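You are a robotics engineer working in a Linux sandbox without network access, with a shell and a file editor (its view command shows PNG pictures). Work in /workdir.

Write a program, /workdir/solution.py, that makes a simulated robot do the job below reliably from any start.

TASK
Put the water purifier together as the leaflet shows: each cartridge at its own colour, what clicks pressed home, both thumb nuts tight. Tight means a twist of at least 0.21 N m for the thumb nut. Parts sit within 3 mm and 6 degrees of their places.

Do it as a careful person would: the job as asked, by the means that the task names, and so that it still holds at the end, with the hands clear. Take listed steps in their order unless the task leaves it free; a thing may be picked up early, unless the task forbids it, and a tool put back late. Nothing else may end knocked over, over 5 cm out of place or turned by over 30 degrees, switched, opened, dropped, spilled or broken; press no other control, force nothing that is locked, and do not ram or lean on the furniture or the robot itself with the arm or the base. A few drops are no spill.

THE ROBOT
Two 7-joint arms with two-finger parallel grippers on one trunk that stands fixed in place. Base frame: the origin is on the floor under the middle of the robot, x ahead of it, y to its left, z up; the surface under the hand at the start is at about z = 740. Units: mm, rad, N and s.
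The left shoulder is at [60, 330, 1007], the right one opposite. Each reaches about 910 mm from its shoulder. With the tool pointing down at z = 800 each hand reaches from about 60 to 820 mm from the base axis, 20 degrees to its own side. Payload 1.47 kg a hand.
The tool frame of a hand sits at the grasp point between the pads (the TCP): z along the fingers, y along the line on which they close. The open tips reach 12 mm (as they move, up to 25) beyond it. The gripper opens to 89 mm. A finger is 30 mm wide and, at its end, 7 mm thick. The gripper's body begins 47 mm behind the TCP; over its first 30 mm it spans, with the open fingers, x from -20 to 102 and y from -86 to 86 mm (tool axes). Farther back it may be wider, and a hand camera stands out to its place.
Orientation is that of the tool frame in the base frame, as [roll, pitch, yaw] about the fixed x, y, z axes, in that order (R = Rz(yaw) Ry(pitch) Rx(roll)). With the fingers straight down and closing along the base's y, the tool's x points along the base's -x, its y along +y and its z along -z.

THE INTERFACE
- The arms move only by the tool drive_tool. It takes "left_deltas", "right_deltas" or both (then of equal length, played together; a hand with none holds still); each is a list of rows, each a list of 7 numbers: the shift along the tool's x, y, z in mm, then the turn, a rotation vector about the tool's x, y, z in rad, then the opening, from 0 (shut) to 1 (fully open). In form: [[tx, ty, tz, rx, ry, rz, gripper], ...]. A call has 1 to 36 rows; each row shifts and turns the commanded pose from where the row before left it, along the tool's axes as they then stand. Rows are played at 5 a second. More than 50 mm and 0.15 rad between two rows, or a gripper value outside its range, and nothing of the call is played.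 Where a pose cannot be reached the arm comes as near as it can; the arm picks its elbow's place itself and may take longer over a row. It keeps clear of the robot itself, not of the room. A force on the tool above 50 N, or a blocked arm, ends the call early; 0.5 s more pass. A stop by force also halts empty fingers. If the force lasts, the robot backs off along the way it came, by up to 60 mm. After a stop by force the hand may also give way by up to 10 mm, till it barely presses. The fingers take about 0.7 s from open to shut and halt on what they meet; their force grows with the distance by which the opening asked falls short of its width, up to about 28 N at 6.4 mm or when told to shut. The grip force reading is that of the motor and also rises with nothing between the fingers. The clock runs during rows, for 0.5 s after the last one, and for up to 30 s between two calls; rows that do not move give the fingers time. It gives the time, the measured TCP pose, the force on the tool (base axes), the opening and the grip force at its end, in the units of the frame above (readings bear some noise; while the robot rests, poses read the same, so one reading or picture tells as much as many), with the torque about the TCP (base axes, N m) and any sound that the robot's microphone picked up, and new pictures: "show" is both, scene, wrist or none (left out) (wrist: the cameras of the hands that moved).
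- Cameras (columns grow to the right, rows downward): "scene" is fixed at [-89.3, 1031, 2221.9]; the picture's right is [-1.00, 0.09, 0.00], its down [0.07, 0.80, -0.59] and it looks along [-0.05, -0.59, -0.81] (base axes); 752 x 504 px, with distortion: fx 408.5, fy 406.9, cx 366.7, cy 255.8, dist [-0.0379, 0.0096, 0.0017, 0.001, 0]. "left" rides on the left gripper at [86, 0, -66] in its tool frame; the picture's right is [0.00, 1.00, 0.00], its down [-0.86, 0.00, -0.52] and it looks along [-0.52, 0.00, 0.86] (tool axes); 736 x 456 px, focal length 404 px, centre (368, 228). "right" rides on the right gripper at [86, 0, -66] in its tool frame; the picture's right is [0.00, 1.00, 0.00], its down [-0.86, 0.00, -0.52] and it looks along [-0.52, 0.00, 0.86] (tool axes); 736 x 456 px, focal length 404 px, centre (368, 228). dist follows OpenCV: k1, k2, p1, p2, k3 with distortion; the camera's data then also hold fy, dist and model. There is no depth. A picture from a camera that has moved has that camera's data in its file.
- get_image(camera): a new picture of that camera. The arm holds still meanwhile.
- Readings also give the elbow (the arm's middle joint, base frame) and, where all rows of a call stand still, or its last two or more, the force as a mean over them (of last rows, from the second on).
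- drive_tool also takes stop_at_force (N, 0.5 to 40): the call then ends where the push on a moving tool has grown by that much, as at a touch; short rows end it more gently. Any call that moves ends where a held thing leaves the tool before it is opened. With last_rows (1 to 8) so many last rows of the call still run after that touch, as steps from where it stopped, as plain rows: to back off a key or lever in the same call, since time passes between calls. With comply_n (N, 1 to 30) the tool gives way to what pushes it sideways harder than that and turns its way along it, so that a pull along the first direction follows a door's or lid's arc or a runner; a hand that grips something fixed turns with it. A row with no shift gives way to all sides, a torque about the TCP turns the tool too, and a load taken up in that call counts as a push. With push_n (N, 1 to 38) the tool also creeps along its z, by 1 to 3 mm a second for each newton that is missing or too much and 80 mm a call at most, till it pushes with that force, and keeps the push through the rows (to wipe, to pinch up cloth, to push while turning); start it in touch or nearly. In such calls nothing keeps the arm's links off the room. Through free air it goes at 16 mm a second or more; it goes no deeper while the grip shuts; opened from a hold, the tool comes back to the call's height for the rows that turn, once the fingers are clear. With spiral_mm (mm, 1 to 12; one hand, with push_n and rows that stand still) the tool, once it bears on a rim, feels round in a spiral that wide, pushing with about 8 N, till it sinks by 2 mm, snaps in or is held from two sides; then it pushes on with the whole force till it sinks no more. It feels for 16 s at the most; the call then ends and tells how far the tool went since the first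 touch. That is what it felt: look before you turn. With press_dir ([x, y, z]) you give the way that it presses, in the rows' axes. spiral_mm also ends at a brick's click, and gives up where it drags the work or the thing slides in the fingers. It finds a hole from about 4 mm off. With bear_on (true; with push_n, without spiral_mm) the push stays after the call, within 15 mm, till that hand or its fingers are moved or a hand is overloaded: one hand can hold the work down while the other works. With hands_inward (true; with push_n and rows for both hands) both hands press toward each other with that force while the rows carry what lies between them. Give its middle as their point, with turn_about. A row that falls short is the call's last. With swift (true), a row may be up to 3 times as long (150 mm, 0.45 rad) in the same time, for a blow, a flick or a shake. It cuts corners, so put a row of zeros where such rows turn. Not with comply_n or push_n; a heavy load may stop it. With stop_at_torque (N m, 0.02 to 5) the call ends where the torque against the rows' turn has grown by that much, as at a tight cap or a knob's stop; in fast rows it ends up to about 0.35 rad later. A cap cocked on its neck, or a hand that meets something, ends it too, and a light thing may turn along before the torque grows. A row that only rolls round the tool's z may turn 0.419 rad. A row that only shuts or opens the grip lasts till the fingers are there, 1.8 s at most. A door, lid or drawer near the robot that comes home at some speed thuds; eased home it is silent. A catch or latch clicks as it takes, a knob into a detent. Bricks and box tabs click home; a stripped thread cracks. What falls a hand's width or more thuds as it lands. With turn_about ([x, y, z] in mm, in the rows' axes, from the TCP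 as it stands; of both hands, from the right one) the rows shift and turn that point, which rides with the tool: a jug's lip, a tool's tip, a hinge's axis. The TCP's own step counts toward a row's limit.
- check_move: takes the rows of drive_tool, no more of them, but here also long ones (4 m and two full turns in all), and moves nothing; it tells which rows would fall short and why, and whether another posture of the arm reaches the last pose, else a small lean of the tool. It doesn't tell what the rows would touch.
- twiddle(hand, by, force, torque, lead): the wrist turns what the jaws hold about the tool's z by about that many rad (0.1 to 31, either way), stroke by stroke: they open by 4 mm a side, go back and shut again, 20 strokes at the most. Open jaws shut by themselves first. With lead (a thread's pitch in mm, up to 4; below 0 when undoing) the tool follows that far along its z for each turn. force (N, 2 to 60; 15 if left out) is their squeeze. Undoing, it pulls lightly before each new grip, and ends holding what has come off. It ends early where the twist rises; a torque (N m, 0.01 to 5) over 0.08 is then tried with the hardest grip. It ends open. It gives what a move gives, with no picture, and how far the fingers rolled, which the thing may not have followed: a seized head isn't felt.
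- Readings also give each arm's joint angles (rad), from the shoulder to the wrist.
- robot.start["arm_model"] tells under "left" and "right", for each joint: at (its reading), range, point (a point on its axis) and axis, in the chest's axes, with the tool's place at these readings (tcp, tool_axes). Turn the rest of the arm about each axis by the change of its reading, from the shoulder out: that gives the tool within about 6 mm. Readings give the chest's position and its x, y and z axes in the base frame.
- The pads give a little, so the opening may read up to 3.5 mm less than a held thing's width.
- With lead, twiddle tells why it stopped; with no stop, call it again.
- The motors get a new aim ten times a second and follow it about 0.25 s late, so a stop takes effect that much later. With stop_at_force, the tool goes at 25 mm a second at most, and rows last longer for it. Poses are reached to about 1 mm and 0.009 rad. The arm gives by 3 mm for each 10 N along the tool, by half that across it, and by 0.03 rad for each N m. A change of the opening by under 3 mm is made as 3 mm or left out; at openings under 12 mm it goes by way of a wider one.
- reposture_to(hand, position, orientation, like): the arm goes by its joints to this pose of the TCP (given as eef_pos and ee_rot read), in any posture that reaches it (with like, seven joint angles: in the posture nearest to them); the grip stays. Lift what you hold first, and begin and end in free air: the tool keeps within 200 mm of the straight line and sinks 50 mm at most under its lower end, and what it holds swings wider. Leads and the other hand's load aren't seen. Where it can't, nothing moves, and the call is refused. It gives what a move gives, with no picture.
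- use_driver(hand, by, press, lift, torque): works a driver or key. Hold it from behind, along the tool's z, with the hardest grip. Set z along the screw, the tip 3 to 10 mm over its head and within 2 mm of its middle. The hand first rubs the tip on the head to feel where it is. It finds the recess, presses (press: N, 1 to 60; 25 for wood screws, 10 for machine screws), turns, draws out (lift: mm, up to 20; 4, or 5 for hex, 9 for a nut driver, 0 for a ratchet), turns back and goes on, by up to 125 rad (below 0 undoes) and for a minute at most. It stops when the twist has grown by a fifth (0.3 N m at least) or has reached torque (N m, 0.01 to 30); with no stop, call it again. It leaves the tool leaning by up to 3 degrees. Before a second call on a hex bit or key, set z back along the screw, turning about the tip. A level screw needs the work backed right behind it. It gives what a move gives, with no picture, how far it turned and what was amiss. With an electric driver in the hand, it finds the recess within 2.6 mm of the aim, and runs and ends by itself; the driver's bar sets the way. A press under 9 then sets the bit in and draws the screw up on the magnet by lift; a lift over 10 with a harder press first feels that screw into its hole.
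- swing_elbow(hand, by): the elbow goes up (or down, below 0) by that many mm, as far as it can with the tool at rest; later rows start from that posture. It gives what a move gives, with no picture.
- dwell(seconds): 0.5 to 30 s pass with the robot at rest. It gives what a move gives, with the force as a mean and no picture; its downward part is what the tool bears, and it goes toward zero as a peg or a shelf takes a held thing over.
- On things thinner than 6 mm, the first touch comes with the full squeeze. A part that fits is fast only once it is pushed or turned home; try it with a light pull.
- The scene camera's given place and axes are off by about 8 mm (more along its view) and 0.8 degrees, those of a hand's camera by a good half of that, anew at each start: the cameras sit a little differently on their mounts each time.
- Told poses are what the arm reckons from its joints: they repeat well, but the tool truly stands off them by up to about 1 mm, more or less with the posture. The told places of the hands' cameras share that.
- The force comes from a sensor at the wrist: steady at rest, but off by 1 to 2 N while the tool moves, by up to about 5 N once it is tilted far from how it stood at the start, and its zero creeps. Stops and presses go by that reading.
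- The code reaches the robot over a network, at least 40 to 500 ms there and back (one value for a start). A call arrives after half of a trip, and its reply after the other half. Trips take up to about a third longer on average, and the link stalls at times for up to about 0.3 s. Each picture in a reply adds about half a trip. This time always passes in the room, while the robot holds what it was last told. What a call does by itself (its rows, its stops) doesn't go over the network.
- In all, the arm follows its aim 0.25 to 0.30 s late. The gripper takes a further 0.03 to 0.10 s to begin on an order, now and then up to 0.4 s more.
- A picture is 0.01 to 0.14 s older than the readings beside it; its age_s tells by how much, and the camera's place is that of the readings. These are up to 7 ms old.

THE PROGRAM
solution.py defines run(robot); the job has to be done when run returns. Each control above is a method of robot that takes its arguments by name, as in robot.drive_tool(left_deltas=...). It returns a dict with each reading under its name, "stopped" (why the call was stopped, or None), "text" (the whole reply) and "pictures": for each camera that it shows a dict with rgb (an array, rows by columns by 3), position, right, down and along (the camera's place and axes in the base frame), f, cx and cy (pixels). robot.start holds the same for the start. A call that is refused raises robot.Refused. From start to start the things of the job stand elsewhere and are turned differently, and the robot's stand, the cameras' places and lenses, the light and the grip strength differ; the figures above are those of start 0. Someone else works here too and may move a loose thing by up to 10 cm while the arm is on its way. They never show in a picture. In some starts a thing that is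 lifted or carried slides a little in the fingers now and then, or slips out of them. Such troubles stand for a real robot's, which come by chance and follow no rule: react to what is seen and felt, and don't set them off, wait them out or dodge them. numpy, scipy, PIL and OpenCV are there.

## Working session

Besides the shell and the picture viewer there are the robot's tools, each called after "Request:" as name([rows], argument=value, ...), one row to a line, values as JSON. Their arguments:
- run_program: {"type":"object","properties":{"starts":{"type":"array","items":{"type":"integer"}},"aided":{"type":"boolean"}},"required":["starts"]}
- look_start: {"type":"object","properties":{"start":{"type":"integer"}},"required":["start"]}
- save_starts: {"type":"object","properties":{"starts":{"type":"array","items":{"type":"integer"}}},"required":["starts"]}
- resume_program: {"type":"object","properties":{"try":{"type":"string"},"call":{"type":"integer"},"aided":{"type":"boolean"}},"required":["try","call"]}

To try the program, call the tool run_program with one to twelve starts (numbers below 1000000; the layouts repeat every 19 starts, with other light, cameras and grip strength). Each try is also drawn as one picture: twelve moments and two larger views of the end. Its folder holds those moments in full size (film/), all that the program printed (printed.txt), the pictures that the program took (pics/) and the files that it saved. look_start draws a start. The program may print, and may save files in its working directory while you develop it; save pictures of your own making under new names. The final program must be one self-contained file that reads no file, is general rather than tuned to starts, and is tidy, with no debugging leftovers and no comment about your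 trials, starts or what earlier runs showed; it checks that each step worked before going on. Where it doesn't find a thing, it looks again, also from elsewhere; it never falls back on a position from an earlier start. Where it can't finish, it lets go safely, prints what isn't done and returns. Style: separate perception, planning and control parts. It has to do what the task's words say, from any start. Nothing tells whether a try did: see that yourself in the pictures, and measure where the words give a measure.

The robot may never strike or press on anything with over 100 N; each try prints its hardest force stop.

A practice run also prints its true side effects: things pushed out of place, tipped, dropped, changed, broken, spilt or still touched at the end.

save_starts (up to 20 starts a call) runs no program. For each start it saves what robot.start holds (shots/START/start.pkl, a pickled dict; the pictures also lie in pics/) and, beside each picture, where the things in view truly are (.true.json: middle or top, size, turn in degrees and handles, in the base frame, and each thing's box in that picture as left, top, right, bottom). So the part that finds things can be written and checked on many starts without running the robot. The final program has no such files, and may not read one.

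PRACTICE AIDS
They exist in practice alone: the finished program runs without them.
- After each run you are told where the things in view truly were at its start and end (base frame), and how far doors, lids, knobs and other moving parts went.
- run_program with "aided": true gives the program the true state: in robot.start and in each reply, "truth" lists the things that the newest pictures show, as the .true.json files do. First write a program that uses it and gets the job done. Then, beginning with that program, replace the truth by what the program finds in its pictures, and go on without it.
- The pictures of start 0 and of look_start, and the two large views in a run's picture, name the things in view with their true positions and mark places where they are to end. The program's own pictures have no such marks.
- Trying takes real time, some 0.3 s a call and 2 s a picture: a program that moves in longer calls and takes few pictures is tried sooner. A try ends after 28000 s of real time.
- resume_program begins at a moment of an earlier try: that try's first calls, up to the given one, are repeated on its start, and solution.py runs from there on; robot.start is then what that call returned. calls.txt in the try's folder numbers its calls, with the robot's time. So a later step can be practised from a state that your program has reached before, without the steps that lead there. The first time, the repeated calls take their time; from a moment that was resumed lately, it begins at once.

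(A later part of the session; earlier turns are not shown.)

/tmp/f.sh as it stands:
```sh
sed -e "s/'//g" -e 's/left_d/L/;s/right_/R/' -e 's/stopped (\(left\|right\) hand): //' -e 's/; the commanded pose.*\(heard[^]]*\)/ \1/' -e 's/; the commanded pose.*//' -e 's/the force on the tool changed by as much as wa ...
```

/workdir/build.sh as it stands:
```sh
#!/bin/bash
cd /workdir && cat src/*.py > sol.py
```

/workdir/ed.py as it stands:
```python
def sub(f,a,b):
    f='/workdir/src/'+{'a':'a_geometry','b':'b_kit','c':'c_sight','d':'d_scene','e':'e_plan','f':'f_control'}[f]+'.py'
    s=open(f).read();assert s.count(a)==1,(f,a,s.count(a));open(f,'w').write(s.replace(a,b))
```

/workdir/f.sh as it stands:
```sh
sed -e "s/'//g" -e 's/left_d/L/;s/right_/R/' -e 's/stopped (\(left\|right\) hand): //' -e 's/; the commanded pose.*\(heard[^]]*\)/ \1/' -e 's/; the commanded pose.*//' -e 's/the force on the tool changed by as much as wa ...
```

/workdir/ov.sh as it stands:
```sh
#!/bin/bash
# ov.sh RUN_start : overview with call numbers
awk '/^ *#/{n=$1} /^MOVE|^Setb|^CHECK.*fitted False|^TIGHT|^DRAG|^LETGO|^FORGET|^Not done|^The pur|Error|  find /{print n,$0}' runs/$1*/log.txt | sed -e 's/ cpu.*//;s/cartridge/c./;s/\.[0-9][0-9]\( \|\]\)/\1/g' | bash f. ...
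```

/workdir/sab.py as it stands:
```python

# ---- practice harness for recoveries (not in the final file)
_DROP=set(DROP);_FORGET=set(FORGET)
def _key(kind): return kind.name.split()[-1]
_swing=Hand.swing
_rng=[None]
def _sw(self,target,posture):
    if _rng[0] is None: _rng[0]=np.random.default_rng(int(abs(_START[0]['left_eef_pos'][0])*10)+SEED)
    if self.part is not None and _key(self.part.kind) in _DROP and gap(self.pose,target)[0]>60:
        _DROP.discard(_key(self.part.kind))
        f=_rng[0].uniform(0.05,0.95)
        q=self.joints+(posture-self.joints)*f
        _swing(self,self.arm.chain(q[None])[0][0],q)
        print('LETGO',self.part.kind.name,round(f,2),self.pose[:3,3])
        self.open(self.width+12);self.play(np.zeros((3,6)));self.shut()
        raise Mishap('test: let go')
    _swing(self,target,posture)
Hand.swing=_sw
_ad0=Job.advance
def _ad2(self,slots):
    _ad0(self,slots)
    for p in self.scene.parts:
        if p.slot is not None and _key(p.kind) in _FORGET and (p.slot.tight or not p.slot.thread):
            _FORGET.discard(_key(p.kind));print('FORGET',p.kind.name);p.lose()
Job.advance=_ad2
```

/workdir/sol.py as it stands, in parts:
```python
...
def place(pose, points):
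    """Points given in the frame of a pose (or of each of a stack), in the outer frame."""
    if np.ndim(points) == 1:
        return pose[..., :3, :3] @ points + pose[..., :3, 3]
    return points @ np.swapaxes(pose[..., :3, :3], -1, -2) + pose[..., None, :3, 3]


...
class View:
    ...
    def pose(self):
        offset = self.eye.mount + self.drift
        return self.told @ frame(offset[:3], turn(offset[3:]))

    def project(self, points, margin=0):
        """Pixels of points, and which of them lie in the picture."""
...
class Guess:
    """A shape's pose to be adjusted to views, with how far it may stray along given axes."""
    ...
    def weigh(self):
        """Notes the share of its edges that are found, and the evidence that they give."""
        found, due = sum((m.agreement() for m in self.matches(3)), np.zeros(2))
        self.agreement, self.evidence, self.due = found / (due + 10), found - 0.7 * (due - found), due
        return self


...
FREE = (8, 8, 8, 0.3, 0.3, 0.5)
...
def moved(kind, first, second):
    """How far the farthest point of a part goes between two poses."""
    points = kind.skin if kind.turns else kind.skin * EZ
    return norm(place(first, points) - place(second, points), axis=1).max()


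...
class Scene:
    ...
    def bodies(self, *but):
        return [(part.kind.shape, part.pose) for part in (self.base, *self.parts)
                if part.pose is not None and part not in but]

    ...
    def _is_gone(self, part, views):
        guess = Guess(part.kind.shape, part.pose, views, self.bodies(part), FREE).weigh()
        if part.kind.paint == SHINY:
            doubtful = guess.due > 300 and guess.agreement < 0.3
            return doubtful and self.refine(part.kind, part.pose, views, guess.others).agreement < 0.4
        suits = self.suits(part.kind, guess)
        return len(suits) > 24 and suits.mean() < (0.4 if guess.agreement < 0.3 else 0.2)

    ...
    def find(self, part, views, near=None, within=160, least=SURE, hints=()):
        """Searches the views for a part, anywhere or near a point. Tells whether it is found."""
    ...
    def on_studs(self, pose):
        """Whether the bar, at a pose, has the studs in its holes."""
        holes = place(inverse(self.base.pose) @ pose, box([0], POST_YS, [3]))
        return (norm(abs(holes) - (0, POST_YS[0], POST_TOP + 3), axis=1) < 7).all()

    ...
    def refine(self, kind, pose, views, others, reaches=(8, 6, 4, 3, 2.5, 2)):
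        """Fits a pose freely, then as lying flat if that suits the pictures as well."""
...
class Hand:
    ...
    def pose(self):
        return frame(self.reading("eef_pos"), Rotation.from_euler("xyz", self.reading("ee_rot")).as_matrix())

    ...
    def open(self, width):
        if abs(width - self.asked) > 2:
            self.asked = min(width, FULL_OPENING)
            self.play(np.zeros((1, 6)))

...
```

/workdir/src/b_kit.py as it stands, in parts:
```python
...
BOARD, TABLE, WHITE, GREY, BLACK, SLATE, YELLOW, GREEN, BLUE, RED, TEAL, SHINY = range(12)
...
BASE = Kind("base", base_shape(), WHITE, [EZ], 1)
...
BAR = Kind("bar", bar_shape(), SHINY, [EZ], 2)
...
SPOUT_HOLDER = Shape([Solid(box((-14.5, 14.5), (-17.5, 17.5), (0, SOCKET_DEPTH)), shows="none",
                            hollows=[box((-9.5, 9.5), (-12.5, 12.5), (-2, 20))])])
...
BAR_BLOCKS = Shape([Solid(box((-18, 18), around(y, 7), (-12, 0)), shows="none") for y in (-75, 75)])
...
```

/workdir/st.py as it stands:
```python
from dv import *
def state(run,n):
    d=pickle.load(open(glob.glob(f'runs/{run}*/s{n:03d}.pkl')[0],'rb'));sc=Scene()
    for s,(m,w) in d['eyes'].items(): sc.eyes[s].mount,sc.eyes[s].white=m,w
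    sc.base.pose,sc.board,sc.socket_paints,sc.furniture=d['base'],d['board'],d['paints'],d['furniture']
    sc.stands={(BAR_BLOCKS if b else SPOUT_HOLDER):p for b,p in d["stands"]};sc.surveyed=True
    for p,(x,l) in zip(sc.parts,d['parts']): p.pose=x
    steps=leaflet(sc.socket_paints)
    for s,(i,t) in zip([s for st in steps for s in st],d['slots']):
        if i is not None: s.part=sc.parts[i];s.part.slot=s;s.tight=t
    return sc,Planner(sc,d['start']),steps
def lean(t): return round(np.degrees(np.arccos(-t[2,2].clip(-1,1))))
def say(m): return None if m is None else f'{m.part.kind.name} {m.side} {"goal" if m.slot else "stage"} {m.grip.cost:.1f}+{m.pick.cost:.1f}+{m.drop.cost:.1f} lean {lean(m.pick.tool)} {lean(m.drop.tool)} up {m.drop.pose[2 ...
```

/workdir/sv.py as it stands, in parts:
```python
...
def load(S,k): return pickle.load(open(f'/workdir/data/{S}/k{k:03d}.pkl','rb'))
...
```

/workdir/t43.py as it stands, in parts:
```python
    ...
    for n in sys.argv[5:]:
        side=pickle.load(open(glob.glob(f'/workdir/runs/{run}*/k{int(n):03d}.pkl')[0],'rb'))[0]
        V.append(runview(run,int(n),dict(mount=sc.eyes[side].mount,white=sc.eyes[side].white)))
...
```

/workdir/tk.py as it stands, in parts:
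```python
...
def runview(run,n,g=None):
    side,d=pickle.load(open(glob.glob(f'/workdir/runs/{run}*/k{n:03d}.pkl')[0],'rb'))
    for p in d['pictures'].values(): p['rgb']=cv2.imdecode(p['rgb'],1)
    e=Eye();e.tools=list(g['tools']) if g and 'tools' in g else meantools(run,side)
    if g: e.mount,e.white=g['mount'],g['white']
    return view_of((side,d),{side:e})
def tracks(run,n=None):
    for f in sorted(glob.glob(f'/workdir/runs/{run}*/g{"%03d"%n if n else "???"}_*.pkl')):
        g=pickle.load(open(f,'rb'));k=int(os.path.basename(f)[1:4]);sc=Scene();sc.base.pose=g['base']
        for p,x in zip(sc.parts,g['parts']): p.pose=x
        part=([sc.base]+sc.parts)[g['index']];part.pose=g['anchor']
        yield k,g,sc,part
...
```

```bash
cd /workdir && cat > e1.py <<'E'
from ed import sub
sub('d','''            doubtful = guess.due > 300 and guess.agreement < 0.3
            return doubtful and self.refine(part.kind, part.pose, views, guess.others).agreement < 0.4
''','''            if guess.due < 300 or guess.agreement > 0.3:
                return False
            guess = self.refine(part.kind, part.pose, views, guess.others)
            return guess.agreement < 0.4 or moved(part.kind, part.pose, guess.pose) > 10
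''')
E
python e1.py; ./build.sh; cat > t44.py <<'E'
from tk import *
tot=0;bad=[]
for run in sys.argv[1:]:
    seen=set()
    for k,g,sc,part in tracks(run):
        if k in seen or part.kind is BASE: continue
        seen.add(k);part.pose=g['pose'];v=None
        d=pickle.load(open(sorted(glob.glob(f'runs/{run}*/s[0-9]*.pkl'))[0],'rb'));sc.board=d['board'];sc.furniture=d['furniture']
        sc.stands={(BAR_BLOCKS if b else SPOUT_HOLDER):p for b,p in d["stands"]}
        for p in sc.parts:
            if p.kind.paint==SHINY and p.pose is not None and p is not part and not(p.kind is BAR and sc.on_studs(p.pose)):
                v=v or runview(run,k,g);tot+=1
                if sc._is_gone(p,[v]):
                    f=sc.refine(p.kind,p.pose,[v],sc.bodies(p));bad.append((run[-2:],k,p.kind.name,round(float(f.agreement),2),round(float(f.due)),round(float(moved(p.kind,p.pose,f.pose)))))
print(tot,bad)
E
export OMP_NUM_THREADS=1; python t44.py 031_start5{1,2,3,4,5,6,7,8} > o1.txt & python t44.py 030_start4{3,4,6,7,8,9} 030_start50 035_start53 > o2.txt; wait; python t43.py 035_start53 259 8 1 262 264 >> o2.txt;  cat o1.txt o2.txt | sed 's/array//g'
```

```text
711 []
800 []
[] (([780.,  98., 761.]), ([-0.29, -0.04,  0.96]), 0.75) 9.6
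[] (([781., 108., 761.]), ([0.29, 0.05, 0.96]), 0.73) 8.2
[] (([780.,  98., 761.]), ([-0.29, -0.04,  0.96]), 0.73) 9.6
```

```bash
cd /workdir && cat > t45.py <<'E'
from tk import *
from st import state
np.set_printoptions(precision=2,suppress=True)
run='035_start53'
for ns in ((195,199),(262,264),(275,277)):
    sc,pl,steps=state(run,259);V=[]
    for n in ns:
        side=pickle.load(open(glob.glob(f'/workdir/runs/{run}*/k{int(n):03d}.pkl')[0],'rb'))[0]
        V.append(runview(run,int(n),dict(mount=sc.eyes[side].mount,white=sc.eyes[side].white)))
    p=sc.parts[5];g=Guess(BAR.shape,p.pose,V,sc.bodies(p),FREE).weigh();f=sc.refine(BAR,p.pose,V,g.others)
    print(ns,g.agreement,g.due,f.agreement,f.centre,moved(BAR,p.pose,f.pose),sc.find(p,V,p.centre),p.pose is not None and (p.centre,p.pose[2,:3],p.agreement))
E
python t45.py
```

```text
(195, 199) 0.9768624914661186 1547.1888108756723 0.9935852881651992 [803.51 114.43 765.92] 1.8747927315977455 True (array([803.51, 114.43, 765.92]), array([-0.,  0.,  1.]), np.float64(0.9935852881651992))
(262, 264) 0.4184498984986775 2145.2964780348143 0.5071011936749624 [804.33 113.05 762.08] 5.290451302066234 True (array([780.95, 110.92, 760.53]), array([-0.08, -0.04,  1.  ]), np.float64(0.9490799778461896))
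(275, 277) 0.4363832545120852 2169.9056176992385 0.4790866879708096 [804.73 118.43 765.95] 6.115995347391801 True (array([780.65, 111.09, 760.46]), array([0.07, 0.04, 1.  ]), np.float64(0.9913726088733786))
```

```bash
cd /workdir && cat > t44.py <<'E'
from tk import *
R={'bar':[],'spout':[]}
for run in sys.argv[1:]:
    seen=set()
    d=pickle.load(open(sorted(glob.glob(f'runs/{run}*/s[0-9]*.pkl'))[0],'rb'))
    for k,g,sc,part in tracks(run):
        if k in seen or part.kind is BASE: continue
        seen.add(k);part.pose=g['pose'];v=None
        sc.board=d['board'];sc.furniture=d['furniture'];sc.stands={(BAR_BLOCKS if b else SPOUT_HOLDER):p for b,p in d["stands"]}
        for p in sc.parts:
            if p.kind.paint==SHINY and p.pose is not None and p is not part and not(p.kind is BAR and sc.on_studs(p.pose)):
                v=v or runview(run,k,g);gs=Guess(p.kind.shape,p.pose,[v],sc.bodies(p),FREE).weigh()
                if gs.due>300:
                    f=sc.refine(p.kind,p.pose,[v],sc.bodies(p)) if v.project(place(p.pose,p.kind.probes))[1].mean()>.3 else gs
                    R[p.kind.name].append((round(float(max(f.agreement,gs.agreement)),2),round(float(gs.due)),round(float(moved(p.kind,p.pose,f.pose))),run[-2:],k))
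for n,r in R.items(): print(n,len(r),sorted(r)[:7],sorted(x[2] for x in r)[-5:])
E
export OMP_NUM_THREADS=1; python t44.py 031_start5{1,2,3,4,5,6,7,8} > o1.txt & python t44.py 030_start4{3,4,6,7,8,9} 030_start50 > o2.txt; wait; cat o1.txt o2.txt | tr -d "' "
```

```text
bar119[(0.63,348,0,54,163),(0.94,481,3,52,106),(0.94,650,8,51,49),(0.94,658,5,53,187),(0.94,784,4,53,94),(0.95,349,14,53,63),(0.96,302,6,52,125)][13,14,14,15,17]
spout18[(0.57,330,0,53,146),(0.66,474,1,53,303),(0.68,475,1,51,288),(0.78,546,6,51,329),(0.8,404,5,52,106),(0.8,489,6,52,394),(0.8,504,6,52,434)][6,6,6,6,6]
bar107[(0.74,438,0,43,178),(0.75,376,0,43,142),(0.86,377,0,46,53),(0.86,649,0,50,149),(0.88,470,0,47,127),(0.92,495,0,47,123),(0.93,455,1,44,87)][6,7,7,8,13]
spout32[(0.66,511,1,49,327),(0.67,510,1,49,288),(0.68,472,4,50,128),(0.68,492,3,50,269),(0.69,496,1,47,400),(0.71,473,2,46,142),(0.72,321,2,48,277)][6,6,6,7,8]
```

```bash
cd /workdir && cat > e1.py <<'E'
from ed import sub
sub('d','''            if guess.due < 300 or guess.agreement > 0.3:
                return False
            guess = self.refine(part.kind, part.pose, views, guess.others)
            return guess.agreement < 0.4 or moved(part.kind, part.pose, guess.pose) > 10
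''','''            doubtful = guess.due > 300 and guess.agreement < 0.55
            return doubtful and self.refine(part.kind, part.pose, views, guess.others).agreement < 0.55
''')
E
python e1.py; ./build.sh; export OMP_NUM_THREADS=1; python t43.py 035_start53 259 8 1 262 264 | sed 's/array//g'; (python t3.py $(seq 19 28) > o1.txt 2>&1 & python t3.py $(seq 29 37) > o2.txt 2>&1; wait); cat o1.txt o2.txt | cut -c1-170 | tail -30
```

```text
[('bar', ([781., 111., 761.]))] False 4.7
[('bar', ([781., 111., 761.]))] False 6.3
[('bar', ([781., 111., 761.]))] (([660.,  43., 803.]), ([ 0.09, -1.  ,  0.05]), 0.62) 7.7
19 True [9.23 0.14]  t 24.4
20 True [9.5  0.85]  t 12.9
21 True [10.06  0.03]  t 34.6
22 True [9.59 0.78]  t 13.2
23 True [9.59 0.01]  t 16.6
24 True [9.34 0.49]  t 11.0
25 True [9.87 0.34]  t 12.7
26 True [9.95 0.64]  t 10.4
27 True [9.76 1.38]  t 12.4
28 True [9.06 0.67]  t 19.9
29 True [9.35 0.6 ] 
   bar err [ 88.6  -29.84 -20.74] tilt 0/0 agree 0.76 t 13.2
30 True [ 9.17 -0.04]  t 10.4
31 True [9.02 0.95]  t 20.4
32 True [9.82 0.24]  t 24.2
33 True [10.91  0.75]  t 17.4
34 True [10.06  0.76]  t 16.5
35 True [9.59 0.71]  t 13.3
36 True [ 9.3  -0.04]  t 14.1
37 True [8.96 0.73]  t 47.4
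```

```bash
cd /workdir && ./ov.sh 035_start43 110 | sed -n '/^#532/,$p' | cut -c1-100 | uniq -f1 -c | sed 's/^ *1 //' | head -40
```

```text
#532 TIGHT True
#532 MOVE thumb nut left stage cost 0+2.9+10.3 lean 58 32 from [694 107.4 756] to [407 -20. 761]
#550 find thumb nut False 
#557 find thumb nut True [395 -23 754] up [-0 -1. -0. ] agree 0.77
#557 MOVE thumb nut right goal cost 0+1.1+3.1 lean 45 45 from [395 -23 754] to [ 645 -225 877]
#591 Setback: the thumb nut would not go in
      2 #604 find thumb nut False 
#608 find thumb nut True [ 650 -229 899] up [0 0.4 0.7 ] agree 0.81
#608 MOVE thumb nut right goal cost 0+0.4+0.7 lean 29 20 from [ 650 -229 899] to [ 645 -225 877]
#629 CHECK thumb nut clicked False fitted False
#634 find thumb nut True [ 726 -251 756] up [-0. -0. 1.] agree 0.84
#634 MOVE thumb nut right goal cost 0+0+0.3 lean 0 0 from [ 726 -251 756] to [ 645 -225 877]
#639 Setback: a finger met something on its way to the thumb nut
#640 MOVE thumb nut right goal cost 0+0+0.3 lean 0 0 from [ 728 -251 756] to [ 645 -225 877]
#644 find thumb nut False 
#650 find thumb nut True [ 726 -251 755] up [ 0 -0 1. ] agree 0.93
#650 MOVE thumb nut right goal cost 0+0+0.4 lean 5 10 from [ 726 -251 755] to [ 645 -225 877]
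#654 find thumb nut False 
#660 find thumb nut True [ 726 -251 756] up [ 0 -0 0] agree 0.96
#660 MOVE thumb nut right goal cost 0+0.2+0.4 lean 4 10 from [ 726 -251 756] to [ 646 -224 878]
#664 find thumb nut False 
#670 find thumb nut True [ 726 -251 755] up [ 0 -0 1. ] agree 0.94
#670 MOVE thumb nut right goal cost 0+0.2+0.4 lean 6 10 from [ 726 -251 755] to [ 646 -224 878]
#674 Setback: a finger met something on its way to the thumb nut
#675 MOVE thumb nut right goal cost 0+0+0.4 lean 5 10 from [ 727 -252 755] to [ 645 -224 877]
#678 find thumb nut False 
#684 find thumb nut True [ 726 -251 756] up [ 0 -0 1. ] agree 0.97
#684 MOVE thumb nut right goal cost 0+0.3+0.4 lean 5 10 from [ 726 -251 756] to [ 646 -224 877]
#688 find thumb nut False 
#694 find thumb nut True [ 726 -251 755] up [ 0 -0 1. ] agree 0.95
#694 MOVE thumb nut right goal cost 0+0+0.4 lean 5 10 from [ 726 -251 755] to [ 646.7 -224 878]
#698 find thumb nut False 
#704 find thumb nut True [ 726 -251 755] up [ 0 -0 1. ] agree 0.93
#704 MOVE thumb nut right goal cost 0+0+0.4 lean 5 10 from [ 726 -251 755] to [ 646 -224 878]
#708 find thumb nut False 
#714 find thumb nut True [ 726.8 -251 755.9 ] up [ 0 -0 1. ] agree 0.97
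#714 MOVE thumb nut right goal cost 0+0+0.4 lean 5 10 from [ 726.8 -251 755.9 ] to [ 646 -224 878.5 
#718 find thumb nut False 
#724 find thumb nut True [ 726.5 -251 755] up [ 0 -0 1. ] agree 0.96
#724 MOVE thumb nut right goal cost 0+0.2+0.7 lean 15 20 from [ 726.5 -251 755] to [ 646 -224 878]
```

```bash
cd /workdir && ls && wc -l src/*.py && cat build.sh mk.sh mks.sh && cat t3.py
```

```text
__pycache__
ba0.py
ba1.npy
ba1.py
ba2.py
bak
build.sh
c6.pkl
c6.py
cal.pkl
data
devlib.py
devtail.py
dv.py
e1.py
e2.py
ed.py
f.sh
fb.py
fs.py
kin.py
lg.sh
mk.sh
mks.sh
mont.py
o1.txt
o2.txt
ov.sh
p1.py
pics
pr.sh
prof
rect.py
runs
sab.py
sc
shots
show.py
sol.py
solution.py
src
st.py
start0
survey_script.py
sv.py
t1.py
t10.py
t11.py
t12.py
t13.py
t14.py
t15.py
t16.py
t17.py
t18.py
t19.py
t2.py
t20.py
t21.py
t22.py
t23.py
t24.py
t25.py
t26.py
t27.py
t28.py
t29.py
t3.py
t30.py
t31.py
t32.py
t33.py
t34.py
t35.py
t36.py
t37.py
t38.py
t39.py
t4.py
t40.py
t41.py
t42.py
t43.py
t44.py
t45.py
t5.py
t6.py
t7.py
t8.py
t9.py
tab.py
tk.py
tri.py
v
   210 src/a_geometry.py
   185 src/b_kit.py
   245 src/c_sight.py
   571 src/d_scene.py
   490 src/e_plan.py
   664 src/f_control.py
  2365 total
#!/bin/bash
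cd /workdir && cat src/*.py > sol.py
#!/bin/bash
# dev build: ./mk.sh [state.pkl]
cd /workdir; ./build.sh; cat sol.py devtail.py > solution.py
if [ -n "$1" ]; then echo "RESUME='/workdir/$1'" >> solution.py; else echo "RESUME=None" >> solution.py; fi
python -m pyflakes sol.py 2>/dev/null; python -c "import solution"
#!/bin/bash
# mks.sh "drop kinds" "forget kinds" [seed] [state]
./mk.sh $4; echo "DROP='$1'.split();FORGET='$2'.split();SEED=${3:-0}" >> solution.py; cat sab.py >> solution.py; python -c "import solution"
from dv import *
NAMES={'yellow cartridge':'sediment','green cartridge':'carbon','blue cartridge':'membrane','red cartridge':'mineral','thumb nut':'nut'}
def scene_of(S,verbose=True):
    sc=Scene();V=[view_of(load(S,k),sc.eyes) for k in range(1,13)]
    t=time.time();ok=sc.find_base(V[0]);ok2=sc.calibrate(V);sc.find_board(V);sc.map_furniture(V)
    tr=truths(S);bar=[t for t in tr if t['name']=='clamp bar'][0]['centre'];o=np.array([bar[0]-110,bar[1],749])
    line=f'{S} {ok and ok2} {sc.board[:2,3]-o[:2]} '
    sc.find_missing(V)
    for p in sc.parts:
        if p.pose is None: line+=f'\n   LOST {p.kind.name}';continue
        T=min([t for t in tr if NAMES.get(p.kind.name,p.kind.name) in t['name']],key=lambda t:norm(t['centre']-p.centre))
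        e=p.centre-T['centre'];tilt=np.degrees(np.arccos(p.pose[2,2].clip(-1,1)))
        if norm(e)>2.5 or abs(tilt-T['tilt'])>4 or p.agreement<.6: line+=f"\n   {p.kind.name} err {e} tilt {tilt:.0f}/{T['tilt']} agree {p.agreement:.2f}"
    if verbose: print(line,'t',round(time.time()-t,1),flush=True)
    return sc,V
if __name__=='__main__':
    import os;os.makedirs('sc',exist_ok=True)
    for S in map(int,sys.argv[1:]):
        sc,V=scene_of(S)
        pickle.dump(dict(base=sc.base.pose,board=sc.board,paints=sc.socket_paints,eyes={s:(e.mount,e.white) for s,e in sc.eyes.items()},drift=[v.drift for v in V],furniture=sc.furniture,parts=[p.pose for p in sc.parts]),open(f'sc/{S}.pkl','wb'))
```

```bash
cd /workdir && cat src/a_geometry.py src/b_kit.py
```

```text
"""Puts the water purifier together.

The file has five parts: geometry, the kit's shapes, perception, planning and control.
Units are mm, rad, N and s. A pose is a 4 x 4 matrix in the robot's base frame.
"""
import contextlib
import functools
import itertools
import re

import cv2
import numpy as np
from scipy.ndimage import distance_transform_edt, gaussian_filter1d, map_coordinates, maximum_filter1d
from scipy.spatial import ConvexHull
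from scipy.spatial.transform import Rotation

# ======================================================================================
# Geometry
# ======================================================================================

EX, EY, EZ = np.eye(3)
STAR = np.array([EX, EY, EZ, -EX, -EY, -EZ])
SIDES = ("left", "right")
norm = np.linalg.norm
rad = np.radians


def unit(v):
    return v / (norm(v, axis=-1, keepdims=True) + 1e-12)


def turn(vector):
    return Rotation.from_rotvec(vector).as_matrix()


def turn_vector(rotation):
    return Rotation.from_matrix(rotation).as_rotvec()


def frame(position=(0, 0, 0), rotation=np.eye(3)):
    """A pose, or a stack of poses."""
    position, rotation = np.asarray(position, float), np.asarray(rotation, float)
    pose = np.zeros(np.broadcast_shapes(position.shape[:-1], rotation.shape[:-2]) + (4, 4))
    pose[..., :3, :3], pose[..., :3, 3], pose[..., 3, 3] = rotation, position, 1
    return pose


def spin(vector):
    return frame(rotation=turn(vector))


def inverse(pose):
    back = np.swapaxes(pose[..., :3, :3], -1, -2)
    return frame(-(back @ pose[..., :3, 3:])[..., 0], back)


def place(pose, points):
    """Points given in the frame of a pose (or of each of a stack), in the outer frame."""
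    if np.ndim(points) == 1:
        return pose[..., :3, :3] @ points + pose[..., :3, 3]
    return points @ np.swapaxes(pose[..., :3, :3], -1, -2) + pose[..., None, :3, 3]


def shifted(pose, shift):
    return frame(pose[..., :3, 3] + shift, pose[..., :3, :3])


def turned(pose, vector, about):
    """The pose turned about a point, both given in the outer frame."""
    return frame(about) @ spin(vector) @ frame(-np.asarray(about)) @ pose


def shortest_turn(start, end):
    """The rotation vector that takes one direction to another."""
    axis = np.cross(start, end)
    if norm(axis) < 1e-9:
        axis = np.cross(start, [0.3, 0.5, 0.8])
    return unit(axis) * np.arccos(np.clip(start @ end, -1, 1))


def heading(pose):
    return np.arctan2(pose[1, 0], pose[0, 0])


def backed(tool, distance):
    """A tool's pose drawn back along its fingers."""
    return tool @ frame(-distance * EZ)


def gap(a, b):
    """Distance and angle between two poses."""
    return norm(a[:3, 3] - b[:3, 3]), norm(turn_vector(a[:3, :3].T @ b[:3, :3]))


def between(a, b, step, angle_step):
    """Evenly spaced poses on the straight way from a to b, without a."""
    distance, angle = gap(a, b)
    count = int(max(1, np.ceil(distance / step), np.ceil(angle / angle_step)))
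    share = np.arange(1, count + 1)[:, None] / count
    vector = turn_vector(a[:3, :3].T @ b[:3, :3])
    return frame(a[:3, 3] + share * (b[:3, 3] - a[:3, 3]), a[:3, :3] @ turn(share * vector))


def box(x, y, z):
    return np.array(list(itertools.product(x, y, z)), float)


def ring(radius, z, centre=(0, 0), count=32):
    angle = np.arange(count) * 2 * np.pi / count
    return np.c_[centre[0] + radius * np.cos(angle), centre[1] + radius * np.sin(angle),
                 np.full(count, z)]


def lathe(profile, centre=(0, 0), count=32):
    return np.vstack([ring(radius, z, centre, count) for radius, z in profile])


def rectangle(x, y, z):
    return box(x, y, [z])[[0, 1, 3, 2]]


class Solid:
    """A convex body, perhaps with convex hollows. `shows` says which of its edges can be
    matched in a picture: "all", "outline", "flanks" (its rounded sides alone) or "none"."""

    def __init__(self, points, paint=-1, shows="all", hollows=()):
        hull = ConvexHull(points)
        self.paint, self.shows, self.hollows = paint, shows, [Solid(h) for h in hollows]
        self.corners = points[hull.vertices]
        self.planes = np.unique(hull.equations.round(5) + 0.0, axis=0)
        self.centre = (points.min(0) + points.max(0)) / 2
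        self.radius = norm(points - self.centre, axis=1).max()
        normals = hull.equations[:, :3]
        self.edges = [(points[corner[k - 1]], points[corner[k - 2]], normals[face], normals[other])
                      for face, corner in enumerate(hull.simplices)
                      for k, other in enumerate(hull.neighbors[face])
                      if other > face and normals[face] @ normals[other] < 0.99995]

    def distance(self, points):
        """How far points are outside at least; below zero inside. Hollows count as filled."""
        return (points @ self.planes[:, :3].T + self.planes[:, 3]).max(-1)

    def contains(self, points):
        return np.all([self.distance(points) < 0, *[h.distance(points) > 0 for h in self.hollows]], 0)

    def span(self, starts, eye, grow):
        """Where the lines from the starts to the eye enter and leave, as shares of the way."""
        height = starts @ self.planes[:, :3].T + self.planes[:, 3] - grow
        rise = (eye - starts) @ self.planes[:, :3].T
        share = -height / np.where(abs(rise) < 1e-9, 1e-9, rise)
        return (np.where(rise <= -1e-9, share, 0).max(1).clip(0, None),
                np.where(rise > -1e-9, share, 1).min(1).clip(None, 1))

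    def hides(self, points, eye, grow):
        hidden = np.zeros(len(points), bool)
        way = unit(points - eye)
        near = norm(np.cross(self.centre - eye, way), axis=1) < self.radius + abs(grow) * 2
        if near.any():
            enter, leave = self.span(points[near], eye, grow)
            hit = enter < leave
            for hollow in self.hollows:
                first, last = hollow.span(points[near], eye, -grow)
                hit &= (first > enter) | (last < leave)
            hidden[near] = hit
        return hidden


class Shape:
    """Solids and marks (a closed line and its normals), with sample points on all edges.
    Faint marks show in some lights only. Small features, which tell one end or side from
    the other, get a greater weight."""

    def __init__(self, solids, marks=(), faint=(), spacing=3.0):
        self.solids = solids
        self.corners = np.vstack([solid.corners for solid in solids])
        self.centre = (self.corners.min(0) + self.corners.max(0)) / 2
        self.half = self.corners.max(0) - self.centre
        self.radius = norm(self.corners - self.centre, axis=1).max()
        edges = []
        for solid in solids:
            for a, b, n1, n2 in solid.edges:
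                sharp = n1 @ n2 < 0.85
                if solid.shows != "none" and not (sharp and solid.shows == "flanks"):
                    edges.append((a, b, n1, n2, sharp and solid.shows == "all", solid.paint,
                                  False, solid.radius < 9 and solid.shows == "outline"))
        for k, (line, normals) in enumerate([*marks, *faint]):
            small = np.ptp(line, axis=0).max() < 12
            edges += [(a, b, normal, normal, True, -1, k >= len(marks), small) for a, b, normal
                      in zip(line, np.roll(line, 1, 0), np.broadcast_to(normals, line.shape))]
        rows = []
        for a, b, n1, n2, *traits, small in edges:
            count = int(np.ceil(norm(b - a) / spacing))
            rows += [np.r_[a + (b - a) * (k + 0.5) / count, unit(b - a), n1, n2, traits,
                           norm(b - a) / count * (3 if small else 1)] for k in range(count)]
        rows = np.reshape(rows, (-1, 16))
        self.points, self.tangents, self.normals1, self.normals2 = np.split(rows[:, :12], 4, 1)
        self.crease, self.paint, self.faint = rows[:, 12] > 0, rows[:, 13].astype(int), rows[:, 14] > 0
        self.length = rows[:, 15]

    def distance(self, points):
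        return np.min([solid.distance(points) for solid in self.solids], 0)

    def hides(self, pose, points, eye, grow):
        back = inverse(pose)
        points, eye = place(back, points), place(back, eye)
        hidden = np.zeros(len(points), bool)
        near = norm(np.cross(self.centre - eye, unit(points - eye)), axis=1) < self.radius + 4
        if near.any():
            hidden[near] = np.any([s.hides(points[near], eye, grow) for s in self.solids], 0)
        return hidden


# ======================================================================================
# The kit's shapes. A part's frame has its origin under its foot, and z up as it is fitted.
# ======================================================================================

BOARD, TABLE, WHITE, GREY, BLACK, SLATE, YELLOW, GREEN, BLUE, RED, TEAL, SHINY = range(12)
CARTRIDGE_PAINTS = {YELLOW: "yellow", GREEN: "green", BLUE: "blue", RED: "red"}
TABLE_TOP = 740.0
BOARD_THICKNESS = 9.0

SOCKET_YS = (90.0, 30.0, -30.0, -90.0)
LINK_YS = (60.0, -60.0)
POST_YS = (140.0, -140.0)
STEM_XY, TRAY_XY, SPOUT_XY = (-80.0, 90.0), (-80.0, -45.0), (-80.0, -120.0)
PLATE_TOP, BLOCK_TOP, POST_TOP, STUD_TOP = 12.0, 30.0, 122.5, 147.0
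SOCKET_DEPTH = 14.0


def around(centre, half):
    return centre - half, centre + half


def rounded_box(x, y, z, edge):
    """A box with its upper edges taken off."""
    inset = np.array([edge, -edge])
    return np.vstack([box(x, y, (z[0], z[1] - edge)), box(x + inset, y + inset, [z[1]])])


def base_shape():
    sockets = [lathe([(23.6, 10), (23.6, 36)], (0, y), 16) for y in SOCKET_YS]
    solids = [Solid(rounded_box((-117.6, 44.6), (-154.5, 154.5), (2, PLATE_TOP), 2), WHITE, "outline"),
              Solid(box((-36, 36), (-124, 124), (PLATE_TOP, BLOCK_TOP)), hollows=sockets),
              Solid(lathe([(18, PLATE_TOP), (18, 18)], STEM_XY), SLATE, "outline"),
              Solid(lathe([(3.8, 18), (3.8, 27.5)], STEM_XY, 16), shows="none")]
    marks = []
    for (x, y), (dx, dy), wall, top in ((TRAY_XY, (27.6, 38.6), 3.2, 19), (SPOUT_XY, (9.5, 12.6), 5.3, 26)):
        solids.append(Solid(box(around(x, dx + wall), around(y, dy + wall), (PLATE_TOP, top)),
                            hollows=[box(around(x, dx), around(y, dy), (10, top + 5))]))
        marks.append((rectangle(around(x, dx), around(y, dy), top), EZ))
    for y in POST_YS:
        solids += [Solid(lathe([(8, PLATE_TOP), (8, POST_TOP)], (0, y), 16), shows="flanks"),
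                   Solid(lathe([(3.9, POST_TOP), (3.9, STUD_TOP - 0.4)], (0, y), 16), shows="outline")]
    for y in SOCKET_YS:
        marks += [(ring(23.6, BLOCK_TOP, (0, y)), EZ), (ring(11.9, PLATE_TOP + 0.2, (0, y), 24), EZ),
                  (box([-36], around(y, 18), (13.7, 29))[[0, 1, 3, 2]], -EX)]
    return Shape(solids, marks, spacing=5.0)


def cartridge_shape(paint):
    body = lathe([(19.5, 0), (23, 3.5), (23.1, 31), (23.1, 80), (23, 88), (21, 90)])
    nipple = lathe([(4.9, 90), (4.9, 99.3), (3.4, 100.8)], count=16)
    shape = Shape([Solid(body, paint, "outline"), Solid(nipple, SHINY, "outline")],
                  faint=[(ring(19.5, 0), -EZ), (ring(23.1, 31), ring(1, 0)),
                         (ring(23, 88), ring(0.92, 0.38)), (ring(21, 90), EZ)])
    glossy_foot = (shape.points[:, 2] < 31) & ~shape.faint
    shape.paint[glossy_foot] = SHINY
    return shape


def link_shape():
    return Shape([Solid(rounded_box((-11.8, 11.8), (-42.7, 42.7), (0, 20), 1.5), SLATE, "outline")],
                 [(ring(5.3, 0, (0, y), 16), -EZ) for y in (30, -30)],
                 [(box((-5, 5), [s * 42.2], [19.5]), unit(s * EY + 0.2 * EZ)) for s in (1, -1)])


def bar_shape(outlined=True):
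    x, y, faces = (-12.93, 12.93), (-153.9, 153.9), ((0, -EZ), (6, EZ))
    return Shape([Solid(box(x, y, (0, 6)), SHINY, "none")],
                 [(rectangle(x, y, z), up) for z, up in faces if outlined]
                 + [(ring(4.7, z, (0, post), 16), up) for post in POST_YS for z, up in faces], spacing=5.0)


def nut_shape():
    return Shape([Solid(lathe([(14.9, 3.8), (14.9, 14.9)], count=10), BLACK, "outline"),
                  Solid(lathe([(9.3, 0), (9.3, 3.8)], count=20), BLACK, "outline")],
                 [(ring(4, 14.9, count=16), EZ), (ring(4, 0, count=16), -EZ)], spacing=2.0)


def knob_shape():
    return Shape([Solid(lathe([(15.7, 0), (15.7, 19.6), (13.3, 22)]), TEAL, "outline")],
                 [(ring(4.2, 0, count=16), -EZ)])


def grid_shape():
    ribs = [(rectangle((-22.7, 22.7), around(7.72 * k, 1.85), 20.5), EZ) for k in range(-4, 5)]
    return Shape([Solid(box((-26.4, 26.4), (-37.4, 37.4), (0, 18.3)), SLATE)], ribs)


def spout_shape():
    top, reach, first, second = 101.0, 71.0, 19.5, 15.0
    arc = np.linspace(0, np.pi / 2, 5)
    line = [(0, 40, 0),
            *[(first * (1 - np.cos(a)), top - first * (1 - np.sin(a)), a) for a in arc],
            *[(reach - second * (1 - np.sin(a)), top - second * (1 - np.cos(a)), a + np.pi / 2) for a in arc],
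            (reach, 77, np.pi)]
    rings = [place(frame((0, y, z), turn(-a * EX)), ring(4.9, 0, count=16)) for y, z, a in line]
    shape = Shape([Solid(box((-9, 9), (-11.9, 11.9), (0, 40)), SLATE),
                   *[Solid(np.vstack(pair), SHINY, "flanks") for pair in zip(rings, rings[1:])]])
    shape.faint |= shape.points[:, 2] < SOCKET_DEPTH
    return shape


def finger_tip(width):
    """How far the fingers reach beyond the grasp point at an opening."""
    return -30.04 + np.sqrt(55.0 ** 2 - (width / 2 - 8.95) ** 2)


def finger_boxes(width):
    """Pad, back and knuckle of both fingers, as ranges along the tool's axes."""
    half, tip = width / 2, finger_tip(width)
    one = [(15.5, (half, half + 7), (tip - 40, tip)),
           (8.5, (half + 7, half + 14.5), (tip - 48, tip - 7)),
           (14, (half + 2, half + 16), (-50, tip - 40))]
    return [((-x, x), np.multiply(y, sign), z) for x, y, z in one for sign in (1, -1)]


class Kind:
    """A sort of part. `rests` lists the axes of its frame that point up when it lies still,
    the usual one first. `turns` is how many turns about its z leave it the same (0: any)."""

    def __init__(self, name, shape, paint, rests, turns):
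        self.name, self.shape, self.paint, self.turns = name, shape, paint, turns
        self.rests = unit(np.array(rests, float))
        chance = np.random.default_rng(0)
        cloud = chance.uniform(shape.corners.min(0), shape.corners.max(0), (20000, 3))
        depth = np.min([s.distance(cloud) for s in shape.solids if s.paint in (paint, SLATE)], 0)
        self.probes = spread(cloud[depth < -1.2], 48)
        self.middle = shape.solids[0].centre
        self.nimbleness = 1 / np.sqrt(shape.half @ shape.half - shape.half ** 2)
        self.skin = spread(np.vstack([shape.corners, shape.points]), 70)
        cloud = chance.uniform(shape.corners.min(0) - 10, shape.corners.max(0) + 10, (20000, 3))
        self.shell = spread(cloud[abs(shape.distance(cloud) - 8) < 1], 40)
        slope = [shape.distance(self.shell + axis) - shape.distance(self.shell - axis) for axis in np.eye(3)]
        self.shell_normals = unit(np.transpose(slope))


def spread(points, count):
    """A choice of points that lie far apart."""
    chosen, distance = [], np.full(len(points), np.inf)
    for _ in range(count):
        chosen.append(points[distance.argmax()])
        distance = np.minimum(distance, norm(points - chosen[-1], axis=1))
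    return np.array(chosen)


BASE = Kind("base", base_shape(), WHITE, [EZ], 1)
CARTRIDGES = {paint: Kind(name + " cartridge", cartridge_shape(paint), paint, [EZ, EX], 0)
              for paint, name in CARTRIDGE_PAINTS.items()}
LINK = Kind("link", link_shape(), SLATE, [EZ, -EZ, EX, EY], 2)
BAR = Kind("bar", bar_shape(), SHINY, [EZ], 2)
NUT = Kind("thumb nut", nut_shape(), BLACK, [EZ, -EZ, EX], 0)
KNOB = Kind("knob", knob_shape(), TEAL, [EZ, -EZ, EX], 0)
GRID = Kind("grid", grid_shape(), SLATE, [EZ, -EZ, EX], 2)
SPOUT = Kind("spout", spout_shape(), SHINY, [(0, -0.055, 1), (0, -0.76, 0.65), (1, -0.03, -0.05), (-1, -0.03, -0.05)], 1)

BOARD_SHAPE = Shape([Solid(box((-170, 170), (-410, 410), (-BOARD_THICKNESS, 0)), BOARD, "outline")],
                    spacing=12.0)
SPOUT_HOLDER = Shape([Solid(box((-14.5, 14.5), (-17.5, 17.5), (0, SOCKET_DEPTH)), shows="none",
                            hollows=[box((-9.5, 9.5), (-12.5, 12.5), (-2, 20))])])
BAR_HOLES = bar_shape(outlined=False)
BAR_BLOCKS = Shape([Solid(box((-18, 18), around(y, 7), (-12, 0)), shows="none") for y in (-75, 75)])


class Slot:
    """A place on the base for a part. The part meets its rim `lead` mm above home and is
    pushed in with `force`. Some slots guide their part in, some click, some have a thread.
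    A part that is seen within `leeway` mm of home can be nowhere else."""

    def __init__(self, kind, position, lead, force, guides=False, clicks=False, thread=0.0, leeway=2.5):
        self.kind, self.home, self.lead, self.force = kind, frame(position), lead, force
        self.guides, self.clicks, self.thread, self.leeway = guides, clicks, thread, leeway
        self.part, self.tight = None, False


def leaflet(socket_paints):
    """The steps of the leaflet in their order, each a list of slots."""
    return [[Slot(CARTRIDGES[paint], (0, y, PLATE_TOP), 18, 30, guides=True, clicks=True)
             for paint, y in zip(socket_paints, SOCKET_YS)],
            [Slot(LINK, (0, y, 102), 11, 30, clicks=True) for y in LINK_YS],
            [Slot(BAR, (0, 0, POST_TOP), STUD_TOP - POST_TOP, 6, leeway=6)],
            [Slot(NUT, (0, y, 128), STUD_TOP - 128, 4, thread=7, leeway=4) for y in POST_YS],
            [Slot(KNOB, (*STEM_XY, 18), 12, 30, guides=True, clicks=True),
             Slot(GRID, (*TRAY_XY, PLATE_TOP), 7, 20)],
            [Slot(SPOUT, (*SPOUT_XY, PLATE_TOP), 14, 30, clicks=True)]]
```

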